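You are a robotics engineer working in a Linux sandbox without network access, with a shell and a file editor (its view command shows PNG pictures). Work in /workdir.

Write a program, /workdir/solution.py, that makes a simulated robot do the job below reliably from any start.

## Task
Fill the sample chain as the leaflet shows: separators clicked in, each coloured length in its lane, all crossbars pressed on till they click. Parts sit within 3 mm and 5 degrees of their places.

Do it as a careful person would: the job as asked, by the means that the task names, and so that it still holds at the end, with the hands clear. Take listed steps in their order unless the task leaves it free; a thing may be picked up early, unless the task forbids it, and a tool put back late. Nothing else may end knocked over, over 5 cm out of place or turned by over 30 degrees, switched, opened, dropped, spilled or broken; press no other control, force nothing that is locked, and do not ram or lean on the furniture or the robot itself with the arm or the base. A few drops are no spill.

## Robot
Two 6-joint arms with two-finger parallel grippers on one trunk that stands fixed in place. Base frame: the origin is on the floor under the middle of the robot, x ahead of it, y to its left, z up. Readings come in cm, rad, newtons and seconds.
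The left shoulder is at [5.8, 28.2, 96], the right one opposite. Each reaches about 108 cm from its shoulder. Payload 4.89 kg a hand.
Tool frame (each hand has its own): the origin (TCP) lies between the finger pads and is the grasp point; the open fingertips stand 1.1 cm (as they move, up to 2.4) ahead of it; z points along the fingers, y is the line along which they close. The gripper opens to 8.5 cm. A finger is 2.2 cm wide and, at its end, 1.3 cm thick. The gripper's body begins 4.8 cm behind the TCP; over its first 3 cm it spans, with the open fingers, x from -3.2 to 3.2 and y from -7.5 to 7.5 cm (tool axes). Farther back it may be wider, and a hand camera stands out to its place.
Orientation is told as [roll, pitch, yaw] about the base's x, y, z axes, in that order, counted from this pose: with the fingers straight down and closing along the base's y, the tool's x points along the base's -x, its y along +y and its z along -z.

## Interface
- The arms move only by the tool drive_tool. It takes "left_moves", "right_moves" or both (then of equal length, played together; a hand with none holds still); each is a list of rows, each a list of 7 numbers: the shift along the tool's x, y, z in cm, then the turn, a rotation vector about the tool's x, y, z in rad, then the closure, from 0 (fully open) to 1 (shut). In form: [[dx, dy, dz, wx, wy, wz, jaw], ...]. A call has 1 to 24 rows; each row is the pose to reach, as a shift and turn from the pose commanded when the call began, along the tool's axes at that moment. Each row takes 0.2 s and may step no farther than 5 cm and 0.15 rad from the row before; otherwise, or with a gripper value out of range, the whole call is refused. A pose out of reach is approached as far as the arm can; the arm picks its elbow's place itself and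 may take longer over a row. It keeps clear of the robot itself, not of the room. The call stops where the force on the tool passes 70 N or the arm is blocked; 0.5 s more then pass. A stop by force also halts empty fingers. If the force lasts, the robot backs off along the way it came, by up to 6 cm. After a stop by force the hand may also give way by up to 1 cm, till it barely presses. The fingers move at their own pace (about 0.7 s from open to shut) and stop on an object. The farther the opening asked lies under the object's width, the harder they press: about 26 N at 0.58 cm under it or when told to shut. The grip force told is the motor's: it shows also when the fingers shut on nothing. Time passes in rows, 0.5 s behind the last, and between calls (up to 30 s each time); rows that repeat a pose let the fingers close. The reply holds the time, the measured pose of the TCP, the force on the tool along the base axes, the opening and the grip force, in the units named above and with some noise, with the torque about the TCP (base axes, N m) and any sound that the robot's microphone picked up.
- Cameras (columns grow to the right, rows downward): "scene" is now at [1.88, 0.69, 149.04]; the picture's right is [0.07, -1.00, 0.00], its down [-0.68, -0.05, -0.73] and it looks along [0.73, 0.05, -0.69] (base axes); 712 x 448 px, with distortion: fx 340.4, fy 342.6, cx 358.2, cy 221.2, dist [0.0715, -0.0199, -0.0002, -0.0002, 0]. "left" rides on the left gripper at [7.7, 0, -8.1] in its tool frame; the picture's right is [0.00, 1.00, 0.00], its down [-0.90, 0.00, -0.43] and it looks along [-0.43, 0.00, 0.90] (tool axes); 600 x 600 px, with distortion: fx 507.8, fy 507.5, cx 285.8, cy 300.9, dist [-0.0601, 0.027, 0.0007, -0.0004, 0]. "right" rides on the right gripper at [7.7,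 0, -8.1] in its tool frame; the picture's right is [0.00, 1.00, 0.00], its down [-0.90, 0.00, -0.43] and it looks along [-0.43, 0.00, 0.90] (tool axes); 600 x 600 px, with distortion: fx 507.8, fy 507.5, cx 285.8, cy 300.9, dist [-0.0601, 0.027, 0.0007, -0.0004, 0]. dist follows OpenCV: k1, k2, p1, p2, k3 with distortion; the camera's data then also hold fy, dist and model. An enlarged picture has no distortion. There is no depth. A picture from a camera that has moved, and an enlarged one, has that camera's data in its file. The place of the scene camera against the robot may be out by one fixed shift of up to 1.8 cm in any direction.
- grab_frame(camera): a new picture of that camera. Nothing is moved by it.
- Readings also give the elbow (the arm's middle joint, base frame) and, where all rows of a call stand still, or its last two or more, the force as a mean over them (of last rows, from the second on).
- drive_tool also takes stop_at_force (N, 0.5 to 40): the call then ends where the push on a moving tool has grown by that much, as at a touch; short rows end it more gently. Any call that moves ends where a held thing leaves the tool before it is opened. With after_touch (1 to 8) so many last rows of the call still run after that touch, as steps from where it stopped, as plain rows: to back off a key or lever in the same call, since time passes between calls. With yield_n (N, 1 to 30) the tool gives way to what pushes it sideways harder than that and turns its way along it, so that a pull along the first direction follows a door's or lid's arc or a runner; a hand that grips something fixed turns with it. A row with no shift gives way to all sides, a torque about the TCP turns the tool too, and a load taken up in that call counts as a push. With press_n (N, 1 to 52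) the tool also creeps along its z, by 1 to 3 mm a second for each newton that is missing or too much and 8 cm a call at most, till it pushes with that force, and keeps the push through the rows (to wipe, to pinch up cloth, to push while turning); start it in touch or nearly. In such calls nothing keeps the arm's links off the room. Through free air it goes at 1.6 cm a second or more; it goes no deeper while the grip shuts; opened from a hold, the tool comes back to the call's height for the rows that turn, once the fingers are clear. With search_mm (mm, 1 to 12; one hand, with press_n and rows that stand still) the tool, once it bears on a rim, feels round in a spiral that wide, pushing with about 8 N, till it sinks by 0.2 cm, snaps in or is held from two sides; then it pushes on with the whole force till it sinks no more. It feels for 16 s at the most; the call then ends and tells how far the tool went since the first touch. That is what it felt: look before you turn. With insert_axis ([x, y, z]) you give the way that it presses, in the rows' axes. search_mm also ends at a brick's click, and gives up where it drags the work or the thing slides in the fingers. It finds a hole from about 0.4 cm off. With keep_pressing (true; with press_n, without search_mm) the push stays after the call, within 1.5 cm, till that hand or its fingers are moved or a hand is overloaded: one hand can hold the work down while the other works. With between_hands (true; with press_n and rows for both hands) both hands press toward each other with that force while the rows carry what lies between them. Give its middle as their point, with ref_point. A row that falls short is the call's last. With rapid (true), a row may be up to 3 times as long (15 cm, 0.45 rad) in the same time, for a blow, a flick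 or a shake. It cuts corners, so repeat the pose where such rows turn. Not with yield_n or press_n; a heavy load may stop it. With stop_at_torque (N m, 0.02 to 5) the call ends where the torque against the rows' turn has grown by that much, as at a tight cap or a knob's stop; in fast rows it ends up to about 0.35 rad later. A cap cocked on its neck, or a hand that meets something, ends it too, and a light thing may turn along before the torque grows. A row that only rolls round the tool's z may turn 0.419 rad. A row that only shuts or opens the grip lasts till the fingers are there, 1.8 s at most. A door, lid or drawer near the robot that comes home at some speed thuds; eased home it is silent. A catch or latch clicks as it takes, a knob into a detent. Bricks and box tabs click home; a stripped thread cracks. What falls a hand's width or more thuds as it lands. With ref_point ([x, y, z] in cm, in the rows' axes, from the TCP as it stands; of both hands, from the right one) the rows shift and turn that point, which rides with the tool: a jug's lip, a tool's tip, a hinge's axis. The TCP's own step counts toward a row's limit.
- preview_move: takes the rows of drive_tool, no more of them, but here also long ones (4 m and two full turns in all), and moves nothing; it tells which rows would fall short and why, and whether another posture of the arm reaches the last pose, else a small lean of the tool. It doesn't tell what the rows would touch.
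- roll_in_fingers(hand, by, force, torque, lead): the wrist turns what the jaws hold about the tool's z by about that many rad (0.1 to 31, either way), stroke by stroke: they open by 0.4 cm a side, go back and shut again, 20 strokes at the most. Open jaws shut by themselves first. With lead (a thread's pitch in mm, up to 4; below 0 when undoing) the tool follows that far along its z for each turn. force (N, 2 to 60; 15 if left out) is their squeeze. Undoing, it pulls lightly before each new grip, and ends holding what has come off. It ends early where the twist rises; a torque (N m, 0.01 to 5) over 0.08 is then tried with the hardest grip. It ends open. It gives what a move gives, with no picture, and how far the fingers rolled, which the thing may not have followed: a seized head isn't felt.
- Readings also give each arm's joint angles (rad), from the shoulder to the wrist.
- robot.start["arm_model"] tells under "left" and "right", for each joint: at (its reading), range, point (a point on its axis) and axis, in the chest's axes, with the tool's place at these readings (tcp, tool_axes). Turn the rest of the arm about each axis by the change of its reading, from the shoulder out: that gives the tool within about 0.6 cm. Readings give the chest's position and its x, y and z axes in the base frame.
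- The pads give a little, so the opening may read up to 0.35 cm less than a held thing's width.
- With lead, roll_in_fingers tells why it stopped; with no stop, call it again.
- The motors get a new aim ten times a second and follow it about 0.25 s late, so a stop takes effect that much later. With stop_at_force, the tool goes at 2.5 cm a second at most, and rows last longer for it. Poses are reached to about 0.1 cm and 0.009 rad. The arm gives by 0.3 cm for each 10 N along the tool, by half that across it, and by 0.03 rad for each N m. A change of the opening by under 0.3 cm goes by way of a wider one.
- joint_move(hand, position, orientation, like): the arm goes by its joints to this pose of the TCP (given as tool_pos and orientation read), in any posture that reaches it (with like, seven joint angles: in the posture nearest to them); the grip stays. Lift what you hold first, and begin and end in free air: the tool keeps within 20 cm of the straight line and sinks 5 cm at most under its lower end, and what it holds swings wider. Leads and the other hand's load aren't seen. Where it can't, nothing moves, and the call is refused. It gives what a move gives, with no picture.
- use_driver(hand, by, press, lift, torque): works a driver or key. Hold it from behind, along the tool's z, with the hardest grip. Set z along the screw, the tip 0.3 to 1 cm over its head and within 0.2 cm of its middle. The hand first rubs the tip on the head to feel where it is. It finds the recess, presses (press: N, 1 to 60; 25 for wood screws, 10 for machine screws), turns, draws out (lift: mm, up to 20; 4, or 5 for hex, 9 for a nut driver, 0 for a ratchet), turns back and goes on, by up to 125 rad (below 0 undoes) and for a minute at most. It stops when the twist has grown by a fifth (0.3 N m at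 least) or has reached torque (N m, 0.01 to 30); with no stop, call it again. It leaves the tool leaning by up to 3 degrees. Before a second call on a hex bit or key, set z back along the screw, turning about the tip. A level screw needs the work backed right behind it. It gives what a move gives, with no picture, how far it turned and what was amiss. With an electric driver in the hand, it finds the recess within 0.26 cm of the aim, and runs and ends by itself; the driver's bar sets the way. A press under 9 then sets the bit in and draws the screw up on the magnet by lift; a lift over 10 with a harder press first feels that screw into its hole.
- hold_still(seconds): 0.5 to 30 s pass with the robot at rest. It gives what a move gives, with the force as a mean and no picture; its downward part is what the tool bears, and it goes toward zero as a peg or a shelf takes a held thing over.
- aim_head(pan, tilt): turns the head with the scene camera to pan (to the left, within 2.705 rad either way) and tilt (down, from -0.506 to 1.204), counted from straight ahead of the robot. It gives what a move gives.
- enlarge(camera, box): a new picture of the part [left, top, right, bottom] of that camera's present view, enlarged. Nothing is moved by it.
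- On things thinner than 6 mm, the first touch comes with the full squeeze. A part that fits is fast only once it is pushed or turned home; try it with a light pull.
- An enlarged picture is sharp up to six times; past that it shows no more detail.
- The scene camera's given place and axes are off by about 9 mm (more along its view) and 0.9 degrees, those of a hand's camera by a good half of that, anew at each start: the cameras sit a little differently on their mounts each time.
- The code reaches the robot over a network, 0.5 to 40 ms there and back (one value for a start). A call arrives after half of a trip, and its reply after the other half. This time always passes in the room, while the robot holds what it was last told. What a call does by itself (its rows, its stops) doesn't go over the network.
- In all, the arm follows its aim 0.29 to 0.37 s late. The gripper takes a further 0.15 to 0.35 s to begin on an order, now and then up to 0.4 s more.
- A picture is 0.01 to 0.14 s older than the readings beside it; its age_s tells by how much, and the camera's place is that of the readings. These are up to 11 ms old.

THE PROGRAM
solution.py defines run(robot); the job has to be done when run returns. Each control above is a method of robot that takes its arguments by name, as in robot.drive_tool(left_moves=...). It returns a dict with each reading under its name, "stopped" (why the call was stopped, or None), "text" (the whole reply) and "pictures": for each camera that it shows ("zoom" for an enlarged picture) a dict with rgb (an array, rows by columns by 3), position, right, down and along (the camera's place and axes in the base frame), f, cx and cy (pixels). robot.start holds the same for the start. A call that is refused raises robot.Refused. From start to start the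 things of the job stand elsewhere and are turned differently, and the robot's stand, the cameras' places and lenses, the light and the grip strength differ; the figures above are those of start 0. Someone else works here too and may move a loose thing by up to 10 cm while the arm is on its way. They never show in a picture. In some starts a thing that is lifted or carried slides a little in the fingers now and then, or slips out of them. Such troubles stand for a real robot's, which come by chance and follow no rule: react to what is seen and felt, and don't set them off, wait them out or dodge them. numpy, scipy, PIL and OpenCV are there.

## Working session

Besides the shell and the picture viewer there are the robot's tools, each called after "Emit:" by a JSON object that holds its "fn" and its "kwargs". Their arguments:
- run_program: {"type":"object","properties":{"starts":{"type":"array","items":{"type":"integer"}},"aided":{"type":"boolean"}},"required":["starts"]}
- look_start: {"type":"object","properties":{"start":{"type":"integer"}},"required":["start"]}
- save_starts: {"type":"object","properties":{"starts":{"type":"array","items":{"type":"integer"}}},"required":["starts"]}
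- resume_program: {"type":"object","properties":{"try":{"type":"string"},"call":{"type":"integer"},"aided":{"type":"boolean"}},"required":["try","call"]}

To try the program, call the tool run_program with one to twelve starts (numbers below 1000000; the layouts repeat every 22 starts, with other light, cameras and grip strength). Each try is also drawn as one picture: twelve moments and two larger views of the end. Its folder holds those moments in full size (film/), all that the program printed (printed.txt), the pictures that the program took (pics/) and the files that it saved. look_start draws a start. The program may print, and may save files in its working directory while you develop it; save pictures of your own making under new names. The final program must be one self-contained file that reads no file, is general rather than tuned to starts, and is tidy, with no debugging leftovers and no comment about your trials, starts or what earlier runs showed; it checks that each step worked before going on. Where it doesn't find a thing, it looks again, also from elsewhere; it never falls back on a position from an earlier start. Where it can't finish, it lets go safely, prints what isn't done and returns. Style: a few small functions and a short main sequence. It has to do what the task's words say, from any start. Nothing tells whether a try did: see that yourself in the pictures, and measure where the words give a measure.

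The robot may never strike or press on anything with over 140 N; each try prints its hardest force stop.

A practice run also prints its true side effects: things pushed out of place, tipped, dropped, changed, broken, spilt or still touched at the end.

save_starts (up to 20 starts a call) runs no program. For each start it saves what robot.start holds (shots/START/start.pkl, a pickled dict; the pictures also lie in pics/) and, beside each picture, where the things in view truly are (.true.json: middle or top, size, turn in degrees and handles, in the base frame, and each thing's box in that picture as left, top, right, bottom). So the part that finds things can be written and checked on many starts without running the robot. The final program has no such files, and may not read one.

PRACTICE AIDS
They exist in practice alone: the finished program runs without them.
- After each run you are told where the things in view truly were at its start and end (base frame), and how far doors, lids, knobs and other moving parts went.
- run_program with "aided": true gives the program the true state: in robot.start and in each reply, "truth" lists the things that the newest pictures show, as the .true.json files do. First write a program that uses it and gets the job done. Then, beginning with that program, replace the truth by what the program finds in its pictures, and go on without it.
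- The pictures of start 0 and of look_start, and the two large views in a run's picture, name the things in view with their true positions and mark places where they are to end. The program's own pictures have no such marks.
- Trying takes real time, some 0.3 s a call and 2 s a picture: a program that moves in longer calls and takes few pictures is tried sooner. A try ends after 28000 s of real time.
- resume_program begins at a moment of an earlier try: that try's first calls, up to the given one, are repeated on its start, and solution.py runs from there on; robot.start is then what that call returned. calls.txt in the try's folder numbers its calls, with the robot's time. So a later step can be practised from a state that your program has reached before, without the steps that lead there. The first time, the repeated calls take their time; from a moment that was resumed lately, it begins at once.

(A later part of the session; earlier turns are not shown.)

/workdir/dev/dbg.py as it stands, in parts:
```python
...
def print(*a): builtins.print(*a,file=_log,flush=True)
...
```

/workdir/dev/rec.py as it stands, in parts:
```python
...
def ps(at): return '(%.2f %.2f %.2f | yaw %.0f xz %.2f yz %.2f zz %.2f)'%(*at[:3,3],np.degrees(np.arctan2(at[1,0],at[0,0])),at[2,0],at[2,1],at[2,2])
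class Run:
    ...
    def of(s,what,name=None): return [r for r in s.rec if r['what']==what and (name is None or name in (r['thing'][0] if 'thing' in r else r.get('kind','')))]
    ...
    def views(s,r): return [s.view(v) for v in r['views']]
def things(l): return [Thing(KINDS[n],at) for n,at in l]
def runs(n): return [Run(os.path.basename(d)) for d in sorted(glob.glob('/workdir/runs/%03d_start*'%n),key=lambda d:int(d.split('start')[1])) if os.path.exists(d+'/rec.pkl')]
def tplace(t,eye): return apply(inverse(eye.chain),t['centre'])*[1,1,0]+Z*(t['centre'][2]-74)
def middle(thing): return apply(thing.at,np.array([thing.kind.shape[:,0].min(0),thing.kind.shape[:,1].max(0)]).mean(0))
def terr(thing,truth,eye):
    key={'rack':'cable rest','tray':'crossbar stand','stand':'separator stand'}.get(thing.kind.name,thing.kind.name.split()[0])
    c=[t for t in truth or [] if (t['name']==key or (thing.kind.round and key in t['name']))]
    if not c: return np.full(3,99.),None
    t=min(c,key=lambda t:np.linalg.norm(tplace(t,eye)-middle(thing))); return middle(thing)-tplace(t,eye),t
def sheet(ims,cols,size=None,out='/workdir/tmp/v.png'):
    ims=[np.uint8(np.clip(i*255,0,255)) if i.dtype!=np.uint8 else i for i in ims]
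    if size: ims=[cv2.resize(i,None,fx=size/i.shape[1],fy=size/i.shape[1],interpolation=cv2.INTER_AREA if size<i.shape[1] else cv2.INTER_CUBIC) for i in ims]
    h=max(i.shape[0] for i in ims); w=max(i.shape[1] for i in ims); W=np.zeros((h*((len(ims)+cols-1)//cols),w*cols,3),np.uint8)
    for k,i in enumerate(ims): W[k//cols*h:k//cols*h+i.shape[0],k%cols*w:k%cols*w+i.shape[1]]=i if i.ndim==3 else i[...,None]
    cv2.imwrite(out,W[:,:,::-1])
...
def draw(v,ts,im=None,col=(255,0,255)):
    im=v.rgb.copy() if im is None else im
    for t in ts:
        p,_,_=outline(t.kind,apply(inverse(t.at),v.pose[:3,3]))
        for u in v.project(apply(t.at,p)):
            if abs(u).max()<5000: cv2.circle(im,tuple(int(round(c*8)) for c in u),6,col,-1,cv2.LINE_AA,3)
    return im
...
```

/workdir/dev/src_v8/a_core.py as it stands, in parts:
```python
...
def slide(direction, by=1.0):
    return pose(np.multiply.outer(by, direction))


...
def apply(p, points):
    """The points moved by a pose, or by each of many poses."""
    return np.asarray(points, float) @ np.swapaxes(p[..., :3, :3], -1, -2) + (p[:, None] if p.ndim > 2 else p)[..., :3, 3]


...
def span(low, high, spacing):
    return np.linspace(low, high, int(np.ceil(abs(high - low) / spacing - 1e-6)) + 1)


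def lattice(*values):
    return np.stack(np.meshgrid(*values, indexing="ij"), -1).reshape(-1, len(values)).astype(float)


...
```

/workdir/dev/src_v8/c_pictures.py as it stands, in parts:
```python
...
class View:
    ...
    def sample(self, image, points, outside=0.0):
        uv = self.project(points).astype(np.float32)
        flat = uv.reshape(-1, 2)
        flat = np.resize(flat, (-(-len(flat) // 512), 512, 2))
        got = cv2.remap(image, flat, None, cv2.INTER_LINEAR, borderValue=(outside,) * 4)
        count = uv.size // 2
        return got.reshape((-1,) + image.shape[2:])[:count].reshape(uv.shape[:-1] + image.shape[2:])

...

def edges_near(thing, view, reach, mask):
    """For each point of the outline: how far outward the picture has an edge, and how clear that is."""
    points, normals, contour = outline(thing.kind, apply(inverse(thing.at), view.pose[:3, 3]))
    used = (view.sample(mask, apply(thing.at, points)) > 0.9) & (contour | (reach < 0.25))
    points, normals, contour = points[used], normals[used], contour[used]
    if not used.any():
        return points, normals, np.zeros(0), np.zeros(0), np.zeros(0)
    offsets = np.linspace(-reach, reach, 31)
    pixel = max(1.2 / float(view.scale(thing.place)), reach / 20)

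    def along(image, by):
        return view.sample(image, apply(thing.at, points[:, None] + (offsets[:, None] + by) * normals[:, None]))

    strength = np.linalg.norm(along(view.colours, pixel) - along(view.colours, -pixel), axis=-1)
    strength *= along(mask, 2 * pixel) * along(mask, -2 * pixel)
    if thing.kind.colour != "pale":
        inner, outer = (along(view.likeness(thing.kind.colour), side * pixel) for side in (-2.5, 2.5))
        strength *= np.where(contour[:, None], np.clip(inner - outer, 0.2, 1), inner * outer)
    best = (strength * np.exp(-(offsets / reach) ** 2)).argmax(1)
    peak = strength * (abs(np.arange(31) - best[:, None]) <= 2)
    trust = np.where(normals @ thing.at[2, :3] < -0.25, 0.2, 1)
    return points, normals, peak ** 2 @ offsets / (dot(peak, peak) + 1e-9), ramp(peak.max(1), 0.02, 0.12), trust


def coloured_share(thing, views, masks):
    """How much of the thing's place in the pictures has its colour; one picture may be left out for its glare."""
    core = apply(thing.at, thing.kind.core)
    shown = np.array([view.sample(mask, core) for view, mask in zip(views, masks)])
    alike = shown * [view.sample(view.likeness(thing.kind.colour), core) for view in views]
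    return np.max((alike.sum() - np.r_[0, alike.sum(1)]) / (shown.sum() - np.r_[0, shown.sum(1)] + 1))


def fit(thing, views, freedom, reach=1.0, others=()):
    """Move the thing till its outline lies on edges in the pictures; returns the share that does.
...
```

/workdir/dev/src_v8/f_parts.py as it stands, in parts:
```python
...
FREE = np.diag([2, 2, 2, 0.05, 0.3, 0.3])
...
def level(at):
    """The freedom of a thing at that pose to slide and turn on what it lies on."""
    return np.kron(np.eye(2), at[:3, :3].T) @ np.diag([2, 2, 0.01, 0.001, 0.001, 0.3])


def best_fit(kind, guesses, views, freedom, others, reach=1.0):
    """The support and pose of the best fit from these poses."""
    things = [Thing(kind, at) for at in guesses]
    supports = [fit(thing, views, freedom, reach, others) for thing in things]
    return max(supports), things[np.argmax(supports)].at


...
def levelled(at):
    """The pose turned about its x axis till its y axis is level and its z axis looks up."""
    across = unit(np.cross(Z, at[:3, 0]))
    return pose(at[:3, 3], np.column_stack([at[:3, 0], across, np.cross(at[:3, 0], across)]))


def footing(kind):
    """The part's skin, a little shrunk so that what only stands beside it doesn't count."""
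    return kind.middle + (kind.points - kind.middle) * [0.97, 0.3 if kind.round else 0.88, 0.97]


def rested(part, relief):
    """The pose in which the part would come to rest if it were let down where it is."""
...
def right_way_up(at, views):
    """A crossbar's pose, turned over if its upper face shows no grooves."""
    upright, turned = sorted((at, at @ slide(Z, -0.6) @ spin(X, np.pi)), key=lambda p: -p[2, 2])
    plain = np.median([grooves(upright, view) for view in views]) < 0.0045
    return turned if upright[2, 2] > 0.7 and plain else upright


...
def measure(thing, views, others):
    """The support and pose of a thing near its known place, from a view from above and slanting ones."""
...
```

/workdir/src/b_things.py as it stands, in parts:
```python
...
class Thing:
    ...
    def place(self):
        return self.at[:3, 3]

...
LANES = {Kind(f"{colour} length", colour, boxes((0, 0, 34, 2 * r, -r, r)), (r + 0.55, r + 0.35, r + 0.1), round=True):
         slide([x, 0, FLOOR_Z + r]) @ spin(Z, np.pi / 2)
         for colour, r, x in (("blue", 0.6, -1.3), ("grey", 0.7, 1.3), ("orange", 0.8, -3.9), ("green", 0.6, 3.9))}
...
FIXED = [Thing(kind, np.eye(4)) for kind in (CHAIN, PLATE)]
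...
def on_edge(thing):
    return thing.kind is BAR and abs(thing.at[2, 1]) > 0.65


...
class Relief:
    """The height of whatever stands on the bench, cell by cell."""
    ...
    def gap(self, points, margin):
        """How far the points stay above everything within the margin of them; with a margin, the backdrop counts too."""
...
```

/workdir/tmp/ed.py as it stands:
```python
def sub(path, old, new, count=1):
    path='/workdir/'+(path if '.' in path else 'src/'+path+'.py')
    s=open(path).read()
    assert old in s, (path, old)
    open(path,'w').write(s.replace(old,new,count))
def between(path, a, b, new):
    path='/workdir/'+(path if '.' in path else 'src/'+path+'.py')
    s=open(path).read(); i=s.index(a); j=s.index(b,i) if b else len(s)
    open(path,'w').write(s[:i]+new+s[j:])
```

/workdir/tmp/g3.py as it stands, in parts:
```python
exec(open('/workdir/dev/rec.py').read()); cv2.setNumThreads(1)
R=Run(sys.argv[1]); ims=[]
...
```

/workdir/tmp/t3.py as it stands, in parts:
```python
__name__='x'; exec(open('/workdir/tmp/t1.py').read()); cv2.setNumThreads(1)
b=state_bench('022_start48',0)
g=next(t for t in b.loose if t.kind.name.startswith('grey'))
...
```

```bash
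cd /workdir && sed -i "s/r'sup (\[\\\\d.\]+)',l)\[1\])<.3/r'sup (\\\\S+)',l)[1])<.3/" tmp/lg.py && grep -n "sup (" tmp/lg.py | cut -c1-120; grep -h "sup [^0-9]" runs/025_start88/log.txt | head -3; python3 tmp/lg.py 025_start88 140 260 | cut -c1-330 | head -24; echo ====; python3 tmp/lg.py 025_start96 280 520 | cut -c1-300 | head -40
```

```text
15:        if float(re.search(r'sup (\S+)',l)[1])<.3: l='#%d M-'%n
17:    if ' pick fit ' in l: l='fit '+re.search(r'sup ([\d.]+)',l)[1]+' '+(re.search(r'T:err (\[.*?\])',l) or ['',''])[1
 #224 measure r separator sup -0.00 (1.56 -20.97 3.64 | yaw -91 xz 0.04 yz 0.46 zz 0.89) moved 2.06 8.4s T:err [  1.05 -36.56   0.11] yaw 80.0 tilt 92
 #232 measure r separator sup -0.00 (-6.25 -22.20 -1.28 | yaw -90 xz -0.41 yz -0.13 zz -0.90) moved 4.68 9.1s T:err [ -7.73 -38.37  -1.94] yaw 80.0 tilt 92
 #316 measure r separator sup -0.00 (1.44 -20.80 1.66 | yaw 89 xz -0.44 yz 0.06 zz 0.89) moved 2.06 12.0s T:err [ -1.2  -15.93  -2.47] yaw -90.0 tilt 0
#144 grip w 2.00 f 27 tool [-0.55 -17.51 3.85]  
Trying again: the crossbar slipped out. #146 l  at [-30.49 57.07 29.96] load None F [0.2 -0.5 -0.1] w 8.52 None  1 (right hand): the held thing left t 
#159 Mr crossbar sup 0.74 (-0.31 -13.41 2.27 | yaw 88 xz 0.00 yz 0.00 zz 1.00) err [0.07 -0.03 0.02] t 0 fit 0.61 [0.09 0.11 0.02] 
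#161 PICK right crossbar cost 0.98 open 3.4 toolz [0.01 0.2 -0.98]  -> (-1.00 -22.00 1.30 | 0 zz 1.00) bite 0.89  tooly [-1. 0.03 0.] #167 grip w 2.01 f 27 tool [-0.42 -17.09 3.82]  
Trying again: the crossbar slipped out. #169 l  at [-30.51 56.83 29.92] load None F [0.1 -0.3 -0.1] w 8.52 None  2 (right hand): the held thing left t 
#182 Mr crossbar sup 0.70 (-0.03 -12.85 2.27 | yaw 89 xz 0.00 yz 0.00 zz 1.00) err [0.06 -0.08 0.02] t 0 fit 0.68 [0.05 0.02 0.02] 
#184 PICK right crossbar cost 0.84 open 3.4 toolz [0. 0.2 -0.98]  -> (-1.00 -22.00 1.30 | 0 zz 1.00) bite 0.90  tooly [-1. 0.02 0.] #191 grip w 2.01 f 27 tool [-0.01 -16.06 3.75]  #192 put_down fit 0.61 [-0.21 0.08 -0.] 
#199 PICK left sep cost 0.02 open 3.6 toolz [-0. 0. -1.]  -> (2.60 -5.60 4.30 | 180 zz 1.00) bite 1.60  tooly [0.5 0.87 0.] #205 grip w 2.00 f 27 tool [1.64 23.77 4.72]  
Trying again: the sep slipped out. #224 M- #232 M- 
#241 Ml sep sup 1.16 (1.05 13.91 1.99 | yaw -9 xz 0.01 yz 1.00 zz 0.01) err [-0.01 -0.06 -0.12] t 92 fit 0.73 [0.2 0.11 -0.12] 
#245 PICK right sep cost 1.94 open 2.1 toolz [0.24 0.15 -0.96]  -> (9.00 -44.00 1.10 | -90 xz 0.00 yz 1.00 zz 0.00) bite 0.94  tooly [-0.96 0.17 -0.21] #251 grip w 0.73 f 27 tool [0.93 15.98 4.38]  #252 put_down fit 0.71 [-0.03 0.02 -0.] 
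#260 PICK left sep cost 0.02 open 3.6 toolz [-0. 0. -1.]  -> (2.60 -5.60 4.30 | 180 zz 1.00) bite 1.60  tooly [0.5 0.87 0.] 
====

#291 Mr grey length sup 0.58 (9.74 0.37 2.08 | yaw 84 xz -0.08 yz -0.00 zz 1.00) err [0.1 0.13 0.48] t 158 fit 1.00 [0.11 -0.03 -0.07] 
#293 PICK right blue length cost 1.98 open 2.6 toolz [0.42 0.1 -0.9]  -> (-1.30 0.00 2.90 | 90 zz 1.00) bite 0.95  tooly [-0.9 0.22 -0.39] #300 grip w 1.15 f 20 tool [22.77 -1.44 3.82]  
#318 Ml blue length sup 0.95 (-1.32 -0.07 2.18 | yaw 90 xz -0.00 yz 0.00 zz 1.00) err [-0.07 0. -0.02] t 23 fit 0.35 [0.03 0.1 0.48] 
#321 PICK left grey length cost 2.44 open 2.3 toolz [-0.21 -0.06 -0.98]  -> (1.30 0.00 3.30 | 90 zz 1.00) bite 1.05  tooly [0.97 -0.11 -0.2] #327 grip w 1.30 f 20 tool [10.5 3.51 3.81]  
Trying again: the grey length slipped out. 
#346 Mr grey length sup 0.57 (10.68 -0.17 2.17 | yaw 79 xz -0.08 yz 0.00 zz 1.00) err [0.14 0. 0.37] t 111 fit 0.95 [-0.12 -0.02 -0.04] 
#350 PICK left orange length cost 2.96 open 2.5 toolz [0.19 -0.05 -0.98]  -> (-3.90 0.00 5.80 | 90 zz 1.00) bite 1.35  tooly [0.95 -0.23 0.2] #356 grip w 1.59 f 20 tool [16.48 1.45 4.05]  
#371 Ml orange length sup 0.99 (-3.66 -0.04 2.38 | yaw 90 xz -0.00 yz 0.00 zz 1.00) err [-0.01 0.02 -0.02] t 23 
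#371 DRAG left orange length at (-3.21 8.39 5.57 | yaw 180 xz 0.00 yz 0.00 zz -1.00) by [-0.48 0.04 0.] 
#384 Ml orange length sup 0.97 (-4.01 0.01 2.38 | yaw 90 xz 0.00 yz -0.00 zz 1.00) err [-0.06 -0.04 -0.02] t 0 MOVED (belief) green length (13.35 2.19 1.98 | yaw 76 xz 0.00 yz 0.00 zz 1.00) -> (13.95 6.53 2.68 | yaw 79 xz 0.00 yz 0.00 zz 1.00) 
#391 Ml green length sup 1.00 (13.40 2.17 1.96 | yaw 77 xz 0.00 yz 0.00 zz 1.00) err [-0.07 -0.07 -0.04] t 0 fit 0.40 [-0.14 0.01 0.37] 
#393 PICK left grey length cost 4.16 open 2.8 toolz [-0.02 -0.08 -1.]  -> (13.00 38.00 0.70 | 90 zz 1.00) bite 0.80  tooly [0.98 -0.19 -0.] #399 grip w 0.02 f 10 tool [8.95 -8.33 5.12]  
Trying again: the fingers missed the grey length. 
#415 Mr grey length sup 0.69 (10.04 -0.08 1.64 | yaw 83 xz -0.05 yz 0.00 zz 1.00) err [0.11 -0.01 0.04] t 94 
#424 Ml green length sup 0.95 (13.36 2.14 1.97 | yaw 77 xz -0.00 yz 0.00 zz 1.00) err [-0.11 0. -0.03] t 45 
#430 Ml rack sup 0.60 (18.67 0.89 0.40 | yaw 77 xz 0.00 yz -0.00 zz 1.00) err [-0.09 -0.02 0.05] t 0 fit 0.97 [-0.09 -0. -0.03] 
#433 PICK left green length cost 3.35 open 2.1 toolz [0.19 -0.05 -0.98]  -> (3.90 0.00 5.90 | 90 zz 1.00) bite 1.15  tooly [0.95 -0.22 0.2] #439 grip w 1.18 f 20 tool [13.67 5.05 3.72]  
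#454 Ml green length sup 0.95 (4.08 0.03 2.18 | yaw 90 xz 0.00 yz -0.00 zz 1.00) err [-0.07 -0.07 -0.02] t 23 
#454 DRAG left green length at (2.77 -8.39 4.93 | yaw 90 xz 0.00 yz 0.20 zz -0.98) by [-0.37 -0.03 0.] 
#467 Ml green length sup 0.92 (3.90 -0.06 2.18 | yaw 91 xz -0.00 yz -0.00 zz 1.00) err [-0.05 -0.06 -0.02] t 45 
#477 Mr grey length sup 0.54 (10.07 -0.03 2.14 | yaw 83 xz -0.08 yz 0.00 zz 1.00) err [0.13 0.04 0.54] t 97 fit 0.77 [0.09 0.03 0.54] 
#479 PICK right grey length cost 1.55 open 2.8 toolz [0.01 0.11 -0.99]  -> (1.30 0.00 3.00 | 90 zz 1.00) bite 0.80  tooly [-0.99 0.13 0.] #485 grip w 0.01 f 10 tool [9.69 -2.99 5.12]  
Trying again: the fingers missed the grey length. 
#499 Mr grey length sup 0.68 (10.18 -0.07 1.65 | yaw 82 xz -0.05 yz 0.00 zz 1.00) err [0.05 -0.01 0.05] t 94 
#508 Ml rack sup 0.60 (18.64 0.91 0.40 | yaw 77 xz 0.00 yz -0.00 zz 1.00) err [-0.02 -0.1 0.05] t 0 fit 0.63 [0.03 -0.01 0.05] 
#513 PICK right grey length cost 1.66 open 2.8 toolz [-0.17 0.17 -0.97]  -> (1.30 0.00 3.60 | 90 zz 1.00) bite 1.25  tooly [-0.97 0.15 0.2] #517 grip w 1.40 f 20 tool [10.35 -1.42 3.64]  
```

```bash
cd /workdir && cat > tmp/g4.py <<'E'
# benchmark of length measures: g4.py half colour [patch.py] [every]
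exec(open('/workdir/dev/rec.py').read()); cv2.setNumThreads(1)
half,colour=int(sys.argv[1]),sys.argv[2]
if len(sys.argv)>3 and sys.argv[3]!='-': exec(open(sys.argv[3]).read())
every=int(sys.argv[4]) if len(sys.argv)>4 else 1
cases=[]
for n in (22,23,25):
  for R in runs(n):
    rs=R.of('measure',colour)
    if R.name=='025_start95' and colour=='grey': rs=rs[:12]+rs[12::3]
    if R.name=='022_start48': rs=rs[::3]
    if n<25: rs=[r for r in rs if r['result'][0]<.85 or rs.index(r)==1] if colour=='grey' else rs
    cases+=[(R,r) for r in rs]
out=[]; t0=time.time()
for R,r in cases[::every][half::2]:
    V=R.views(r); th=things([r['thing']])[0]; O=things(r['others'])
    if r['truth']:
        e,t=terr(th,r['truth'],V[0].eye)
        if t is None: ref=None
        else: ref=tplace(t,V[0].eye)
    else:
        ref=middle(Thing(th.kind,r['result'][1])) if r['result'][0]>.6 else None
        if ref is None and abs(th.place[0]-1.3)<.5: ref=np.array([1.15,0,2.3])
    there=ref is not None and np.linalg.norm((ref-middle(th))[:2])<7
    s,at=measure(th,V,O); e=middle(Thing(th.kind,at))-ref if ref is not None else np.full(3,99.)
    e0=middle(Thing(th.kind,r['result'][1]))-ref if ref is not None else np.full(3,99.)
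    def cls(s,e): return ('good' if np.abs(e).max()<.28 else 'BAD') if s>.45 else ('MISS' if there else 'none')
    out.append((cls(r['result'][0],e0),cls(s,e),s))
    if out[-1][1] in('BAD','MISS'): print(R.name[9:],r['n'],out[-1][:2],'%.2f'%s,ps(at),e,flush=True)
from collections import Counter
print('old',dict(Counter(o[0] for o in out)),'new',dict(Counter(o[1] for o in out)),'good supports',np.percentile([o[2] for o in out if o[1]=='good'],[0,10,50]),'none max',max([o[2] for o in out if o[1]=='none']+[0]),'%.0fs'%(time.time()-t0))
E
cat > tmp/p1.py <<'E'
def grounded(part, support, views, others):
    low = rested(part, Relief(others))
    low_support, low = best_fit(part.kind, [low], views, level(low), others, 0.4)
    support = min(support, fit(Thing(part.kind, part.at), views, FREE, 0.2, others))
    alike = abs(low[2, 3] - part.place[2]) < 0.7 and not on_edge(part)
    support *= Relief(FIXED).gap(apply(part.at, footing(part.kind)), 0) > -0.5
    if low_support > support - 0.15 * alike:
        return low_support, low
    return support, part.at
E
export OMP_NUM_THREADS=1; (python3 tmp/g4.py 0 grey tmp/p1.py > tmp/o1.txt 2>&1 & python3 tmp/g4.py 1 grey tmp/p1.py > tmp/o2.txt 2>&1; wait); cat tmp/o1.txt tmp/o2.txt
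```

```text
92 620 ('BAD', 'BAD') 0.49 (1.35 10.30 4.40 | yaw 90 xz -0.01 yz 0.00 zz 1.00) [ 0.1  10.29  2.1 ]
92 781 ('MISS', 'BAD') 0.55 (1.30 -1.31 2.28 | yaw 90 xz -0.00 yz 0.00 zz 1.00) [ 0.05 -1.32 -0.02]
92 997 ('BAD', 'BAD') 0.61 (1.35 1.12 4.39 | yaw 90 xz -0.00 yz 0.00 zz 1.00) [0.1  1.11 2.09]
92 1079 ('MISS', 'MISS') 0.41 (1.34 -0.14 5.68 | yaw 90 xz -0.00 yz 0.00 zz 1.00) [ 0.1  -0.15  3.38]
95 615 ('MISS', 'MISS') 0.37 (1.20 -0.06 5.68 | yaw 90 xz 0.00 yz -0.00 zz 1.00) [ 0.07 -0.15  3.38]
95 780 ('BAD', 'BAD') 0.52 (1.23 -1.06 4.68 | yaw 90 xz -0.01 yz 0.00 zz 1.00) [ 0.1  -1.15  2.38]
95 881 ('BAD', 'BAD') 0.63 (1.26 0.28 4.08 | yaw 90 xz 0.01 yz 0.00 zz 1.00) [0.13 0.2  1.78]
95 979 ('MISS', 'MISS') 0.41 (1.36 -0.04 5.68 | yaw 90 xz 0.00 yz -0.00 zz 1.00) [ 0.23 -0.12  3.38]
95 1045 ('BAD', 'BAD') 0.59 (1.29 -0.32 4.55 | yaw 90 xz 0.01 yz 0.00 zz 1.00) [ 0.16 -0.41  2.25]
95 1611 ('BAD', 'BAD') 0.54 (1.23 0.31 4.12 | yaw 90 xz 0.01 yz 0.00 zz 1.00) [0.1  0.23 1.82]
96 291 ('BAD', 'BAD') 0.58 (9.74 0.37 2.08 | yaw 84 xz -0.08 yz -0.00 zz 1.00) [0.1  0.13 0.48]
97 552 ('BAD', 'BAD') 0.48 (1.50 6.71 4.14 | yaw 89 xz -0.02 yz 0.00 zz 1.00) [0.23 6.61 1.84]
old {'good': 41, 'none': 19, 'MISS': 10, 'BAD': 8} new {'good': 47, 'none': 19, 'BAD': 9, 'MISS': 3} good supports [0.56 0.64 0.69] none max 0.37311105488866264 561s
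92 613 ('MISS', 'BAD') 0.56 (1.29 -1.35 2.28 | yaw 90 xz 0.00 yz 0.00 zz 1.00) [ 0.05 -1.36 -0.02]
92 634 ('BAD', 'BAD') 0.64 (1.37 3.15 4.60 | yaw 90 xz 0.00 yz 0.00 zz 1.00) [0.12 3.14 2.3 ]
92 747 ('BAD', 'BAD') 0.71 (1.25 -1.07 4.38 | yaw 90 xz -0.00 yz 0.00 zz 1.00) [ 0.01 -1.09  2.08]
92 955 ('BAD', 'BAD') 0.62 (1.36 1.05 4.42 | yaw 90 xz 0.00 yz 0.00 zz 1.00) [0.11 1.04 2.12]
92 1038 ('BAD', 'BAD') 0.62 (1.36 1.08 4.38 | yaw 90 xz -0.00 yz 0.00 zz 1.00) [0.11 1.07 2.08]
92 1117 ('BAD', 'BAD') 0.64 (1.29 -0.06 3.23 | yaw 90 xz 0.06 yz 0.00 zz 1.00) [ 0.04 -0.07  0.93]
95 1014 ('MISS', 'MISS') 0.44 (0.84 0.81 5.68 | yaw 90 xz 0.00 yz -0.00 zz 1.00) [-0.29  0.73  3.38]
95 1222 ('MISS', 'MISS') 0.42 (1.34 -0.08 5.68 | yaw 90 xz 0.00 yz -0.00 zz 1.00) [ 0.21 -0.16  3.38]
95 1473 ('BAD', 'BAD') 0.53 (1.21 0.34 4.11 | yaw 90 xz 0.01 yz 0.00 zz 1.00) [0.08 0.26 1.81]
96 346 ('BAD', 'BAD') 0.57 (10.68 -0.17 2.17 | yaw 79 xz -0.08 yz 0.00 zz 1.00) [0.14 0.   0.37]
96 477 ('BAD', 'BAD') 0.54 (10.07 -0.03 2.14 | yaw 83 xz -0.08 yz 0.00 zz 1.00) [0.13 0.04 0.54]
97 528 ('MISS', 'MISS') 0.35 (1.23 0.22 4.80 | yaw 88 xz -0.18 yz 0.00 zz 0.98) [-0.05  0.12  2.5 ]
97 577 ('BAD', 'BAD') 0.61 (1.44 -0.51 4.37 | yaw 90 xz -0.00 yz 0.00 zz 1.00) [ 0.16 -0.61  2.07]
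98 323 ('BAD', 'BAD') 0.56 (8.62 3.25 0.68 | yaw 90 xz 0.00 yz 0.00 zz 1.00) [-0.34  0.01 -0.02]
old {'none': 21, 'good': 35, 'MISS': 11, 'BAD': 11} new {'none': 22, 'good': 42, 'BAD': 11, 'MISS': 3} good supports [0.56 0.6  0.72] none max 0.43359120936993933 573s
```

```bash
cd /workdir && cat > tmp/g5.py <<'E'
exec(open('/workdir/dev/rec.py').read()); cv2.setNumThreads(1)
ims=[]
for a in sys.argv[1:]:
    run,n=a.split(':'); R=Run(run)
    for r in R.of('measure'):
        if r['n']==int(n):
            V=R.views(r); th=things([r['thing']])[0]
            ims+=[draw(v,[Thing(th.kind,r['result'][1])]) for v in V]
sheet(ims,3,600)
E
python3 tmp/g5.py 025_start96:291 025_start92:634 025_start98:323
```

```text
(no output)
```

View /workdir/tmp/v.png

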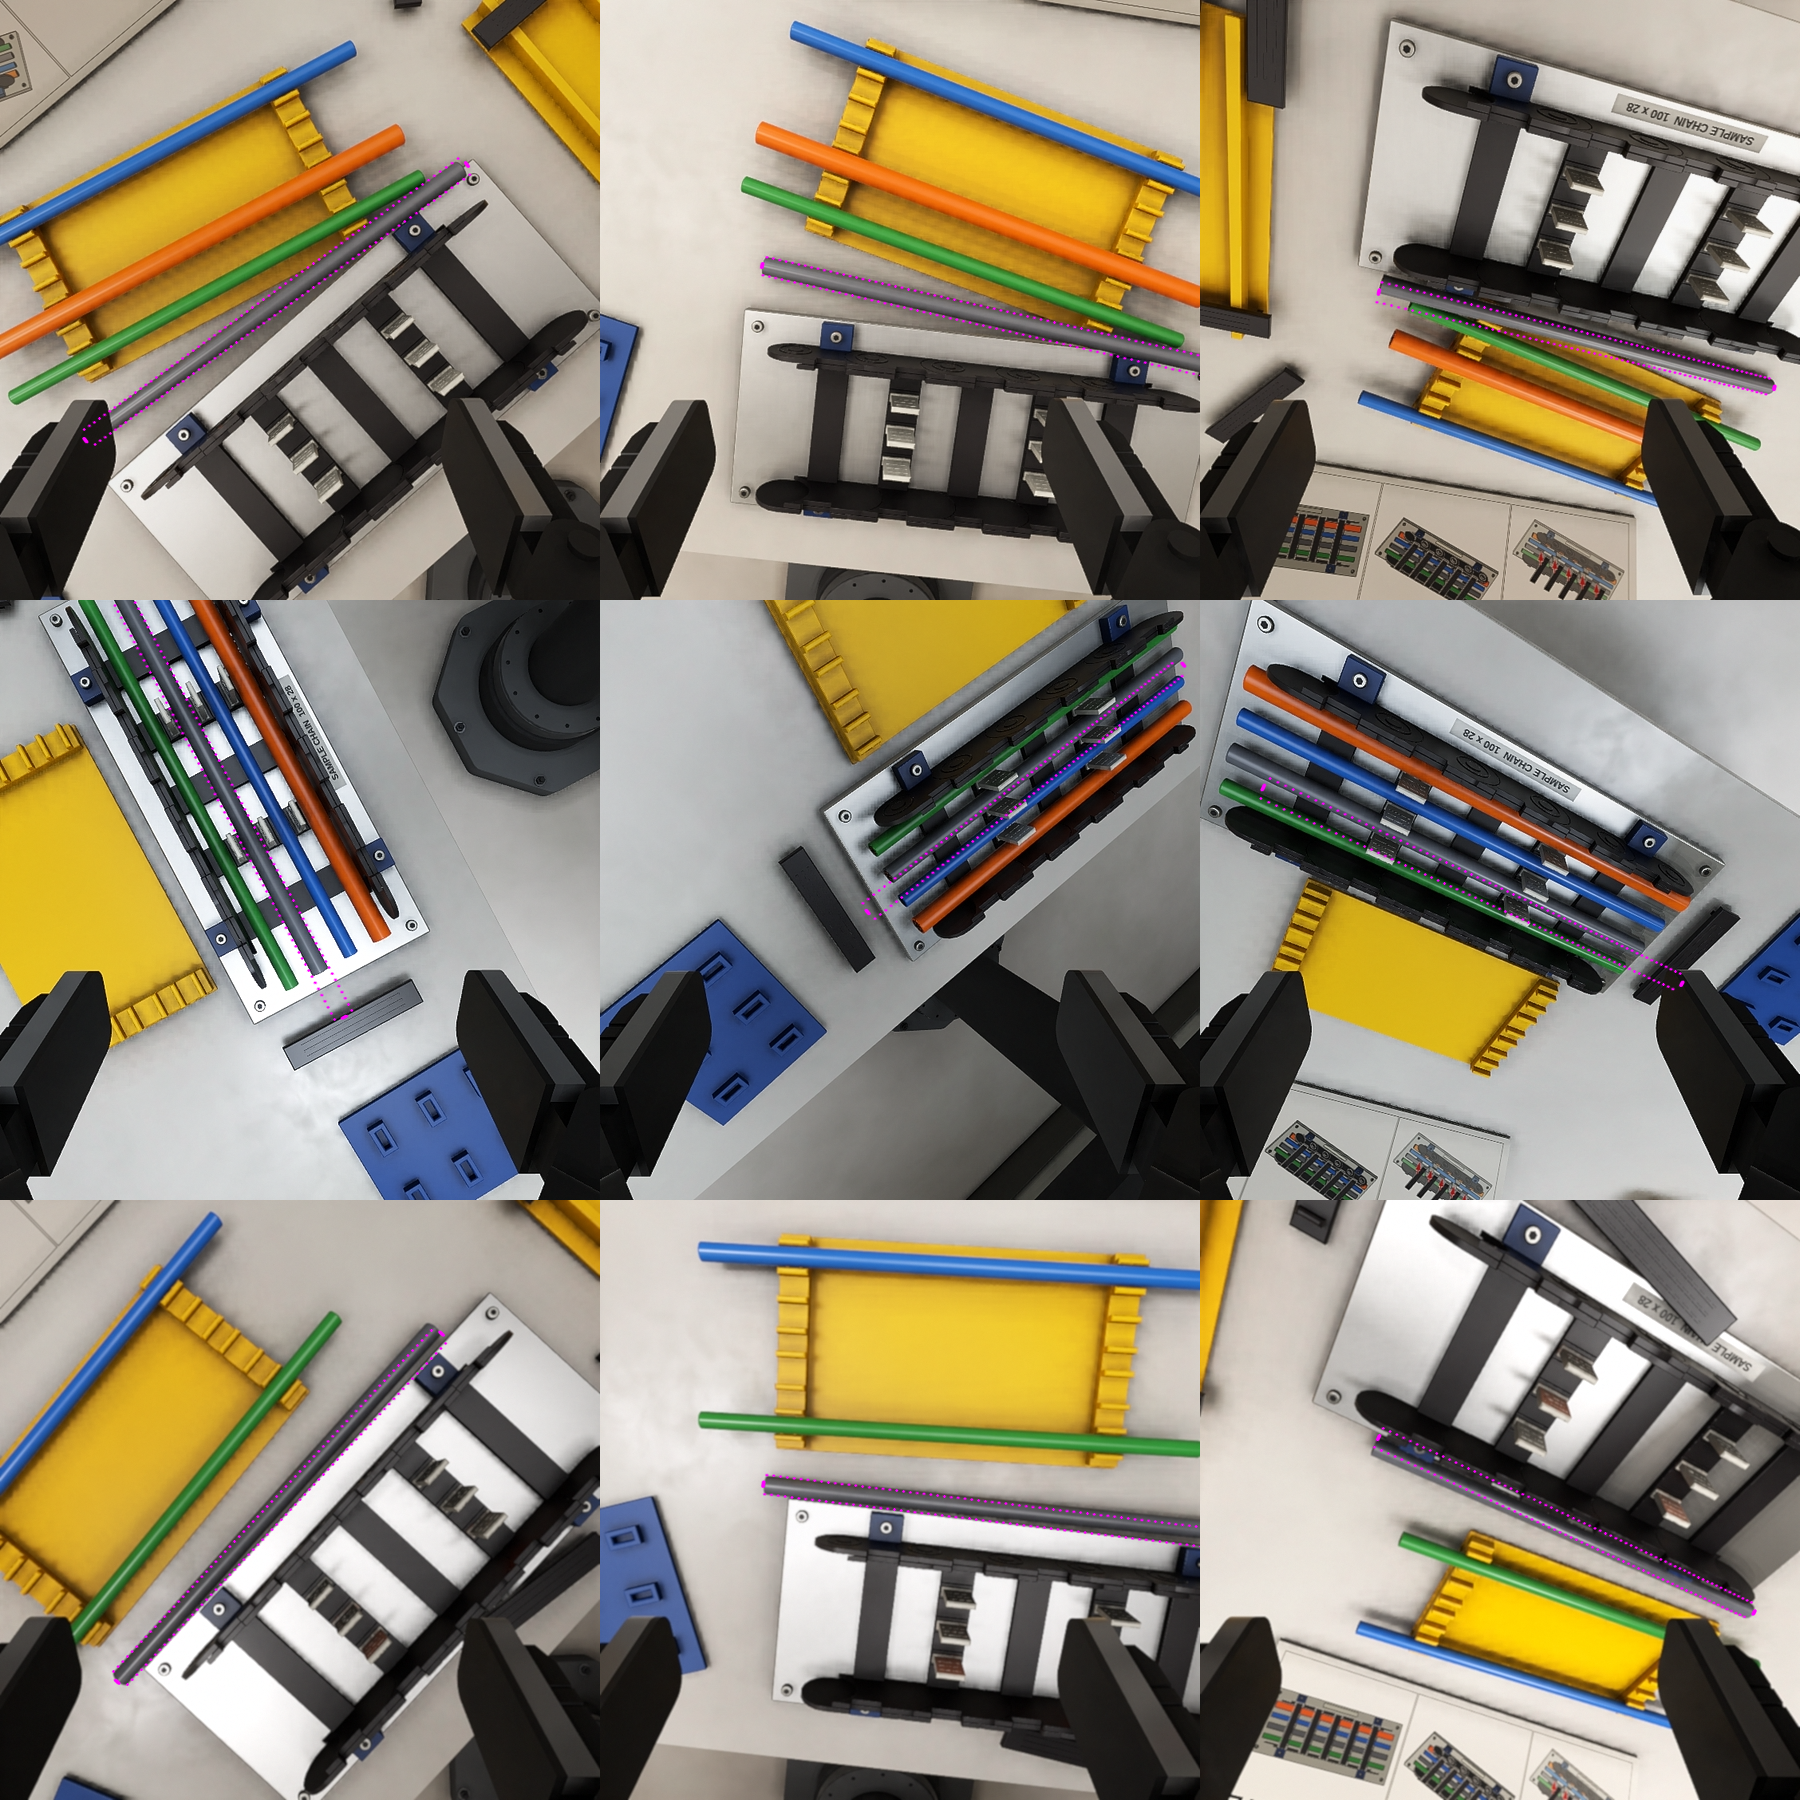

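```bash
cd /workdir && cat > tmp/g6.py <<'E'
exec(open('/workdir/dev/rec.py').read()); cv2.setNumThreads(1)
ims=[]
for a in sys.argv[1:]:
    run,n=a.split(':'); R=Run(run)
    for r in R.of('measure'):
        if r['n']==int(n):
            V=R.views(r); v=V[0]
            c=v.sample(v.colours,lattice([-5.4,5.4],span(-14,14,.2),[4.2])); c=c[c.min(1)>0]; ref=np.median(c[:,2]/c[:,0]); print(a,ref)
            for v in V:
                c=cv2.GaussianBlur(v.colours,(0,0),1.0)
                ims.append(np.clip((c[...,2]-ref*c[...,0])/(c[...,2]+.05)*4+.4,0,1))
sheet(ims,6,330)
E
python3 tmp/g6.py 025_start96:291 025_start92:634 025_start98:323 025_start95:307 025_start97:552 025_start95:780 025_start92:613 025_start89:317
```

```text
025_start96:291 0.96718085
025_start92:634 1.0851837
025_start98:323 1.047429
025_start95:307 0.99640465
025_start97:552 0.9197084
025_start95:780 0.99482876
025_start92:613 1.0904704
025_start89:317 1.0139656
```

View /workdir/tmp/v.png

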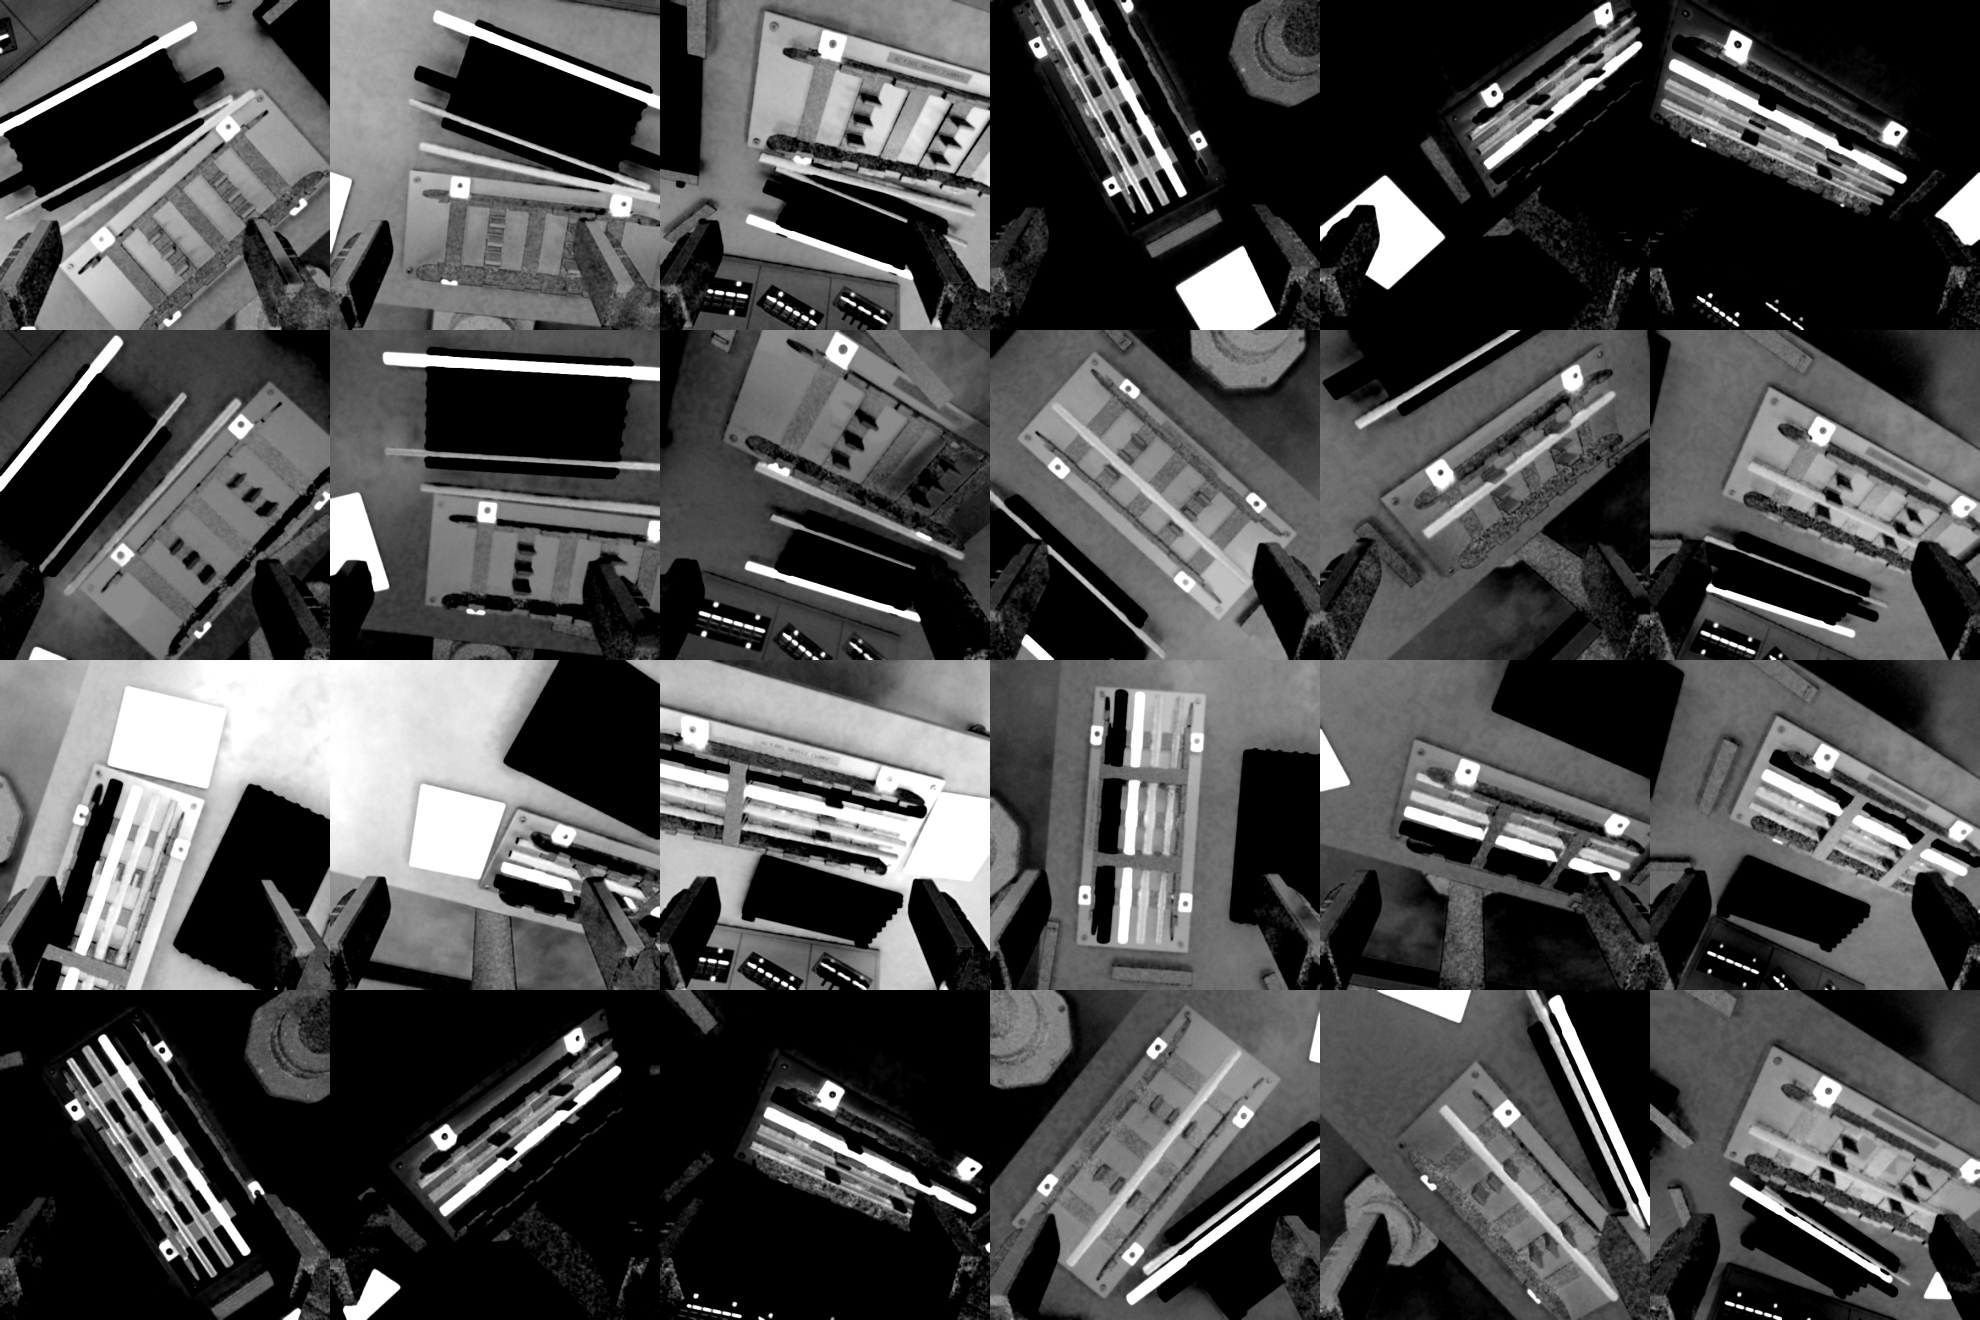

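```bash
cd /workdir && python3 - <<'E'
exec(open('/workdir/tmp/ed.py').read())
between('f_parts','def grounded(','def right_way_up','''def grounded(part, support, views, others):
    """The part's support and pose, resting on known things if the pictures allow that; none if it is inside the chain."""
    low = rested(part, Relief(others))
    low_support, low = best_fit(part.kind, [low], views, level(low), others, 0.4)
    alike = abs(low[2, 3] - part.place[2]) < 0.7 and not on_edge(part)
    support *= Relief(FIXED).gap(apply(part.at, footing(part.kind)), 0) > -0.5
    return (low_support, low) if low_support > support - 0.15 * alike else (support, part.at)


''')
between('f_parts','''    support, at = best_fit(kind, [near, *guesses], views, FREE, others)''','@functools.cache\ndef tumbles','''    support, at = best_fit(kind, [near, *guesses], views, FREE, others)
    support, at = grounded(Thing(kind, levelled(at) if kind.round else right_way_up(at, views)), support, views, others)
    lane = LANES.get(kind)
    if kind.round and (abs(near - lane)[:2, 3] < [3, 15]).all():
        in_lane = best_fit(kind, slide(Y, [0, flat[1, 3], at[1, 3]]) @ lane, views, level(lane), others, 0.6)
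        return in_lane if in_lane[0] > support - 0.15 else (support, at)
    return support, at


''')
E
cat > tmp/g7.py <<'E'
exec(open('/workdir/dev/rec.py').read()); cv2.setNumThreads(1)
import re
C={92:[613,620,747,1079,1117],95:[307,323,615,780,881,1014,666,351],96:[291,477],97:[528,552,577],98:[323],89:[317]}
floor=sys.argv[1]
src=open('/workdir/src/c_pictures.py').read(); f=src[src.index('def edges_near'):src.index('def coloured_share')]
exec(f.replace('np.clip(inner - outer, 0.2, 1)','np.clip(inner - outer, %s, 1)'%floor))
for s_,ns in C.items():
  R=Run('025_start%d'%s_)
  for r in R.of('measure'):
    if r['n'] not in ns: continue
    V=R.views(r); th=things([r['thing']])[0]; O=things(r['others']); e,t=terr(th,r['truth'],V[0].eye); ref=tplace(t,V[0].eye)
    s,at=measure(th,V,O); print(s_,r['n'],'%.2f'%s,middle(Thing(th.kind,at))-ref,flush=True)
# empty lane
out=[]
for name in('025_start96','025_start98','025_start92','022_start48','023_start59'):
  R=Run(name)
  for r in R.of('measure','length'):
    O=things(r['others']); G=[t for t in O if t.kind.colour=='grey']
    if G and abs(G[0].place[0])>6 and abs(r['thing'][1][0,3])<5 and abs(r['thing'][1][1,3])<2:
        V=R.views(r); O=[t for t in O if t is not G[0]]+things([r['thing']]); lane=LANES[G[0].kind]
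        out.append(best_fit(G[0].kind,[lane],V,level(lane),O,.6)[0])
print('empty lane',np.array(out))
E
export OMP_NUM_THREADS=1; (python3 tmp/g7.py 0.2 > tmp/o1.txt 2>&1 & python3 tmp/g7.py 0.5 > tmp/o2.txt 2>&1; wait); paste tmp/o1.txt tmp/o2.txt
```

```text
92 613 0.68 [ 0.05 -0.02  0.  ]	92 613 0.85 [ 0.05 -0.03  0.  ]
92 620 0.49 [ 0.1  10.29  2.1 ]	92 620 0.56 [ 0.1  11.49 -0.02]
92 747 0.64 [ 0.03 -0.05  0.  ]	92 747 0.83 [ 0.03 -0.05  0.  ]
92 1079 0.66 [ 0.04 -0.01  0.  ]	92 1079 0.83 [ 0.04 -0.02  0.  ]
92 1117 0.66 [ 0.04 -0.04  0.  ]	92 1117 0.83 [ 0.04 -0.04  0.  ]
95 307 0.59 [ 0.09 -0.08  0.  ]	95 307 0.77 [ 0.08 -0.07  0.  ]
95 323 0.37 [ 0.16 11.97 -0.02]	95 323 0.52 [ 0.15 11.95 -0.02]
95 351 0.32 [37.2   2.73  3.31]	95 351 0.41 [37.18  2.91  3.34]
95 615 0.50 [ 0.08 -0.06  0.  ]	95 615 0.63 [ 0.08 -0.05  0.  ]
95 666 0.37 [-4.98  3.9   4.75]	95 666 0.27 [-3.54  3.81  3.38]
95 780 0.57 [ 0.07 -0.02  0.  ]	95 780 0.76 [ 0.07 -0.03  0.  ]
95 881 0.53 [ 0.07 -0.06  0.  ]	95 881 0.70 [ 0.07 -0.06  0.  ]
95 1014 0.44 [-0.29  0.73  3.38]	95 1014 0.78 [ 0.05 -0.03  0.04]
96 291 0.58 [0.1  0.13 0.48]	96 291 0.78 [0.12 0.12 0.48]
96 477 0.54 [0.13 0.04 0.54]	96 477 0.75 [0.14 0.03 0.54]
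97 528 0.59 [ 0.01 -0.07  0.  ]	97 528 0.77 [ 0.   -0.07  0.  ]
97 552 0.62 [-0.02 -0.12  0.  ]	97 552 0.85 [-0.02 -0.12  0.  ]
97 577 0.57 [-0.03 -0.09  0.  ]	97 577 0.82 [-0.02 -0.09  0.  ]
98 323 0.56 [-0.34  0.01 -0.02]	98 323 0.85 [-0.03 -0.04 -0.02]
89 317 0.70 [0.02 0.03 0.  ]	89 317 0.89 [ 0.02  0.03 -0.  ]
empty lane [0.05 0.06 0.05 0.08 0.09 0.19 0.24 0.23 0.13 0.04 0.07 0.09 0.09 0.12 0.1  0.06 0.09 0.11 0.13 0.12]	empty lane [0.11 0.12 0.1  0.14 0.14 0.16 0.17 0.11 0.11 0.07 0.1  0.12 0.1  0.16 0.12 0.08 0.12 0.17 0.14 0.12]
```

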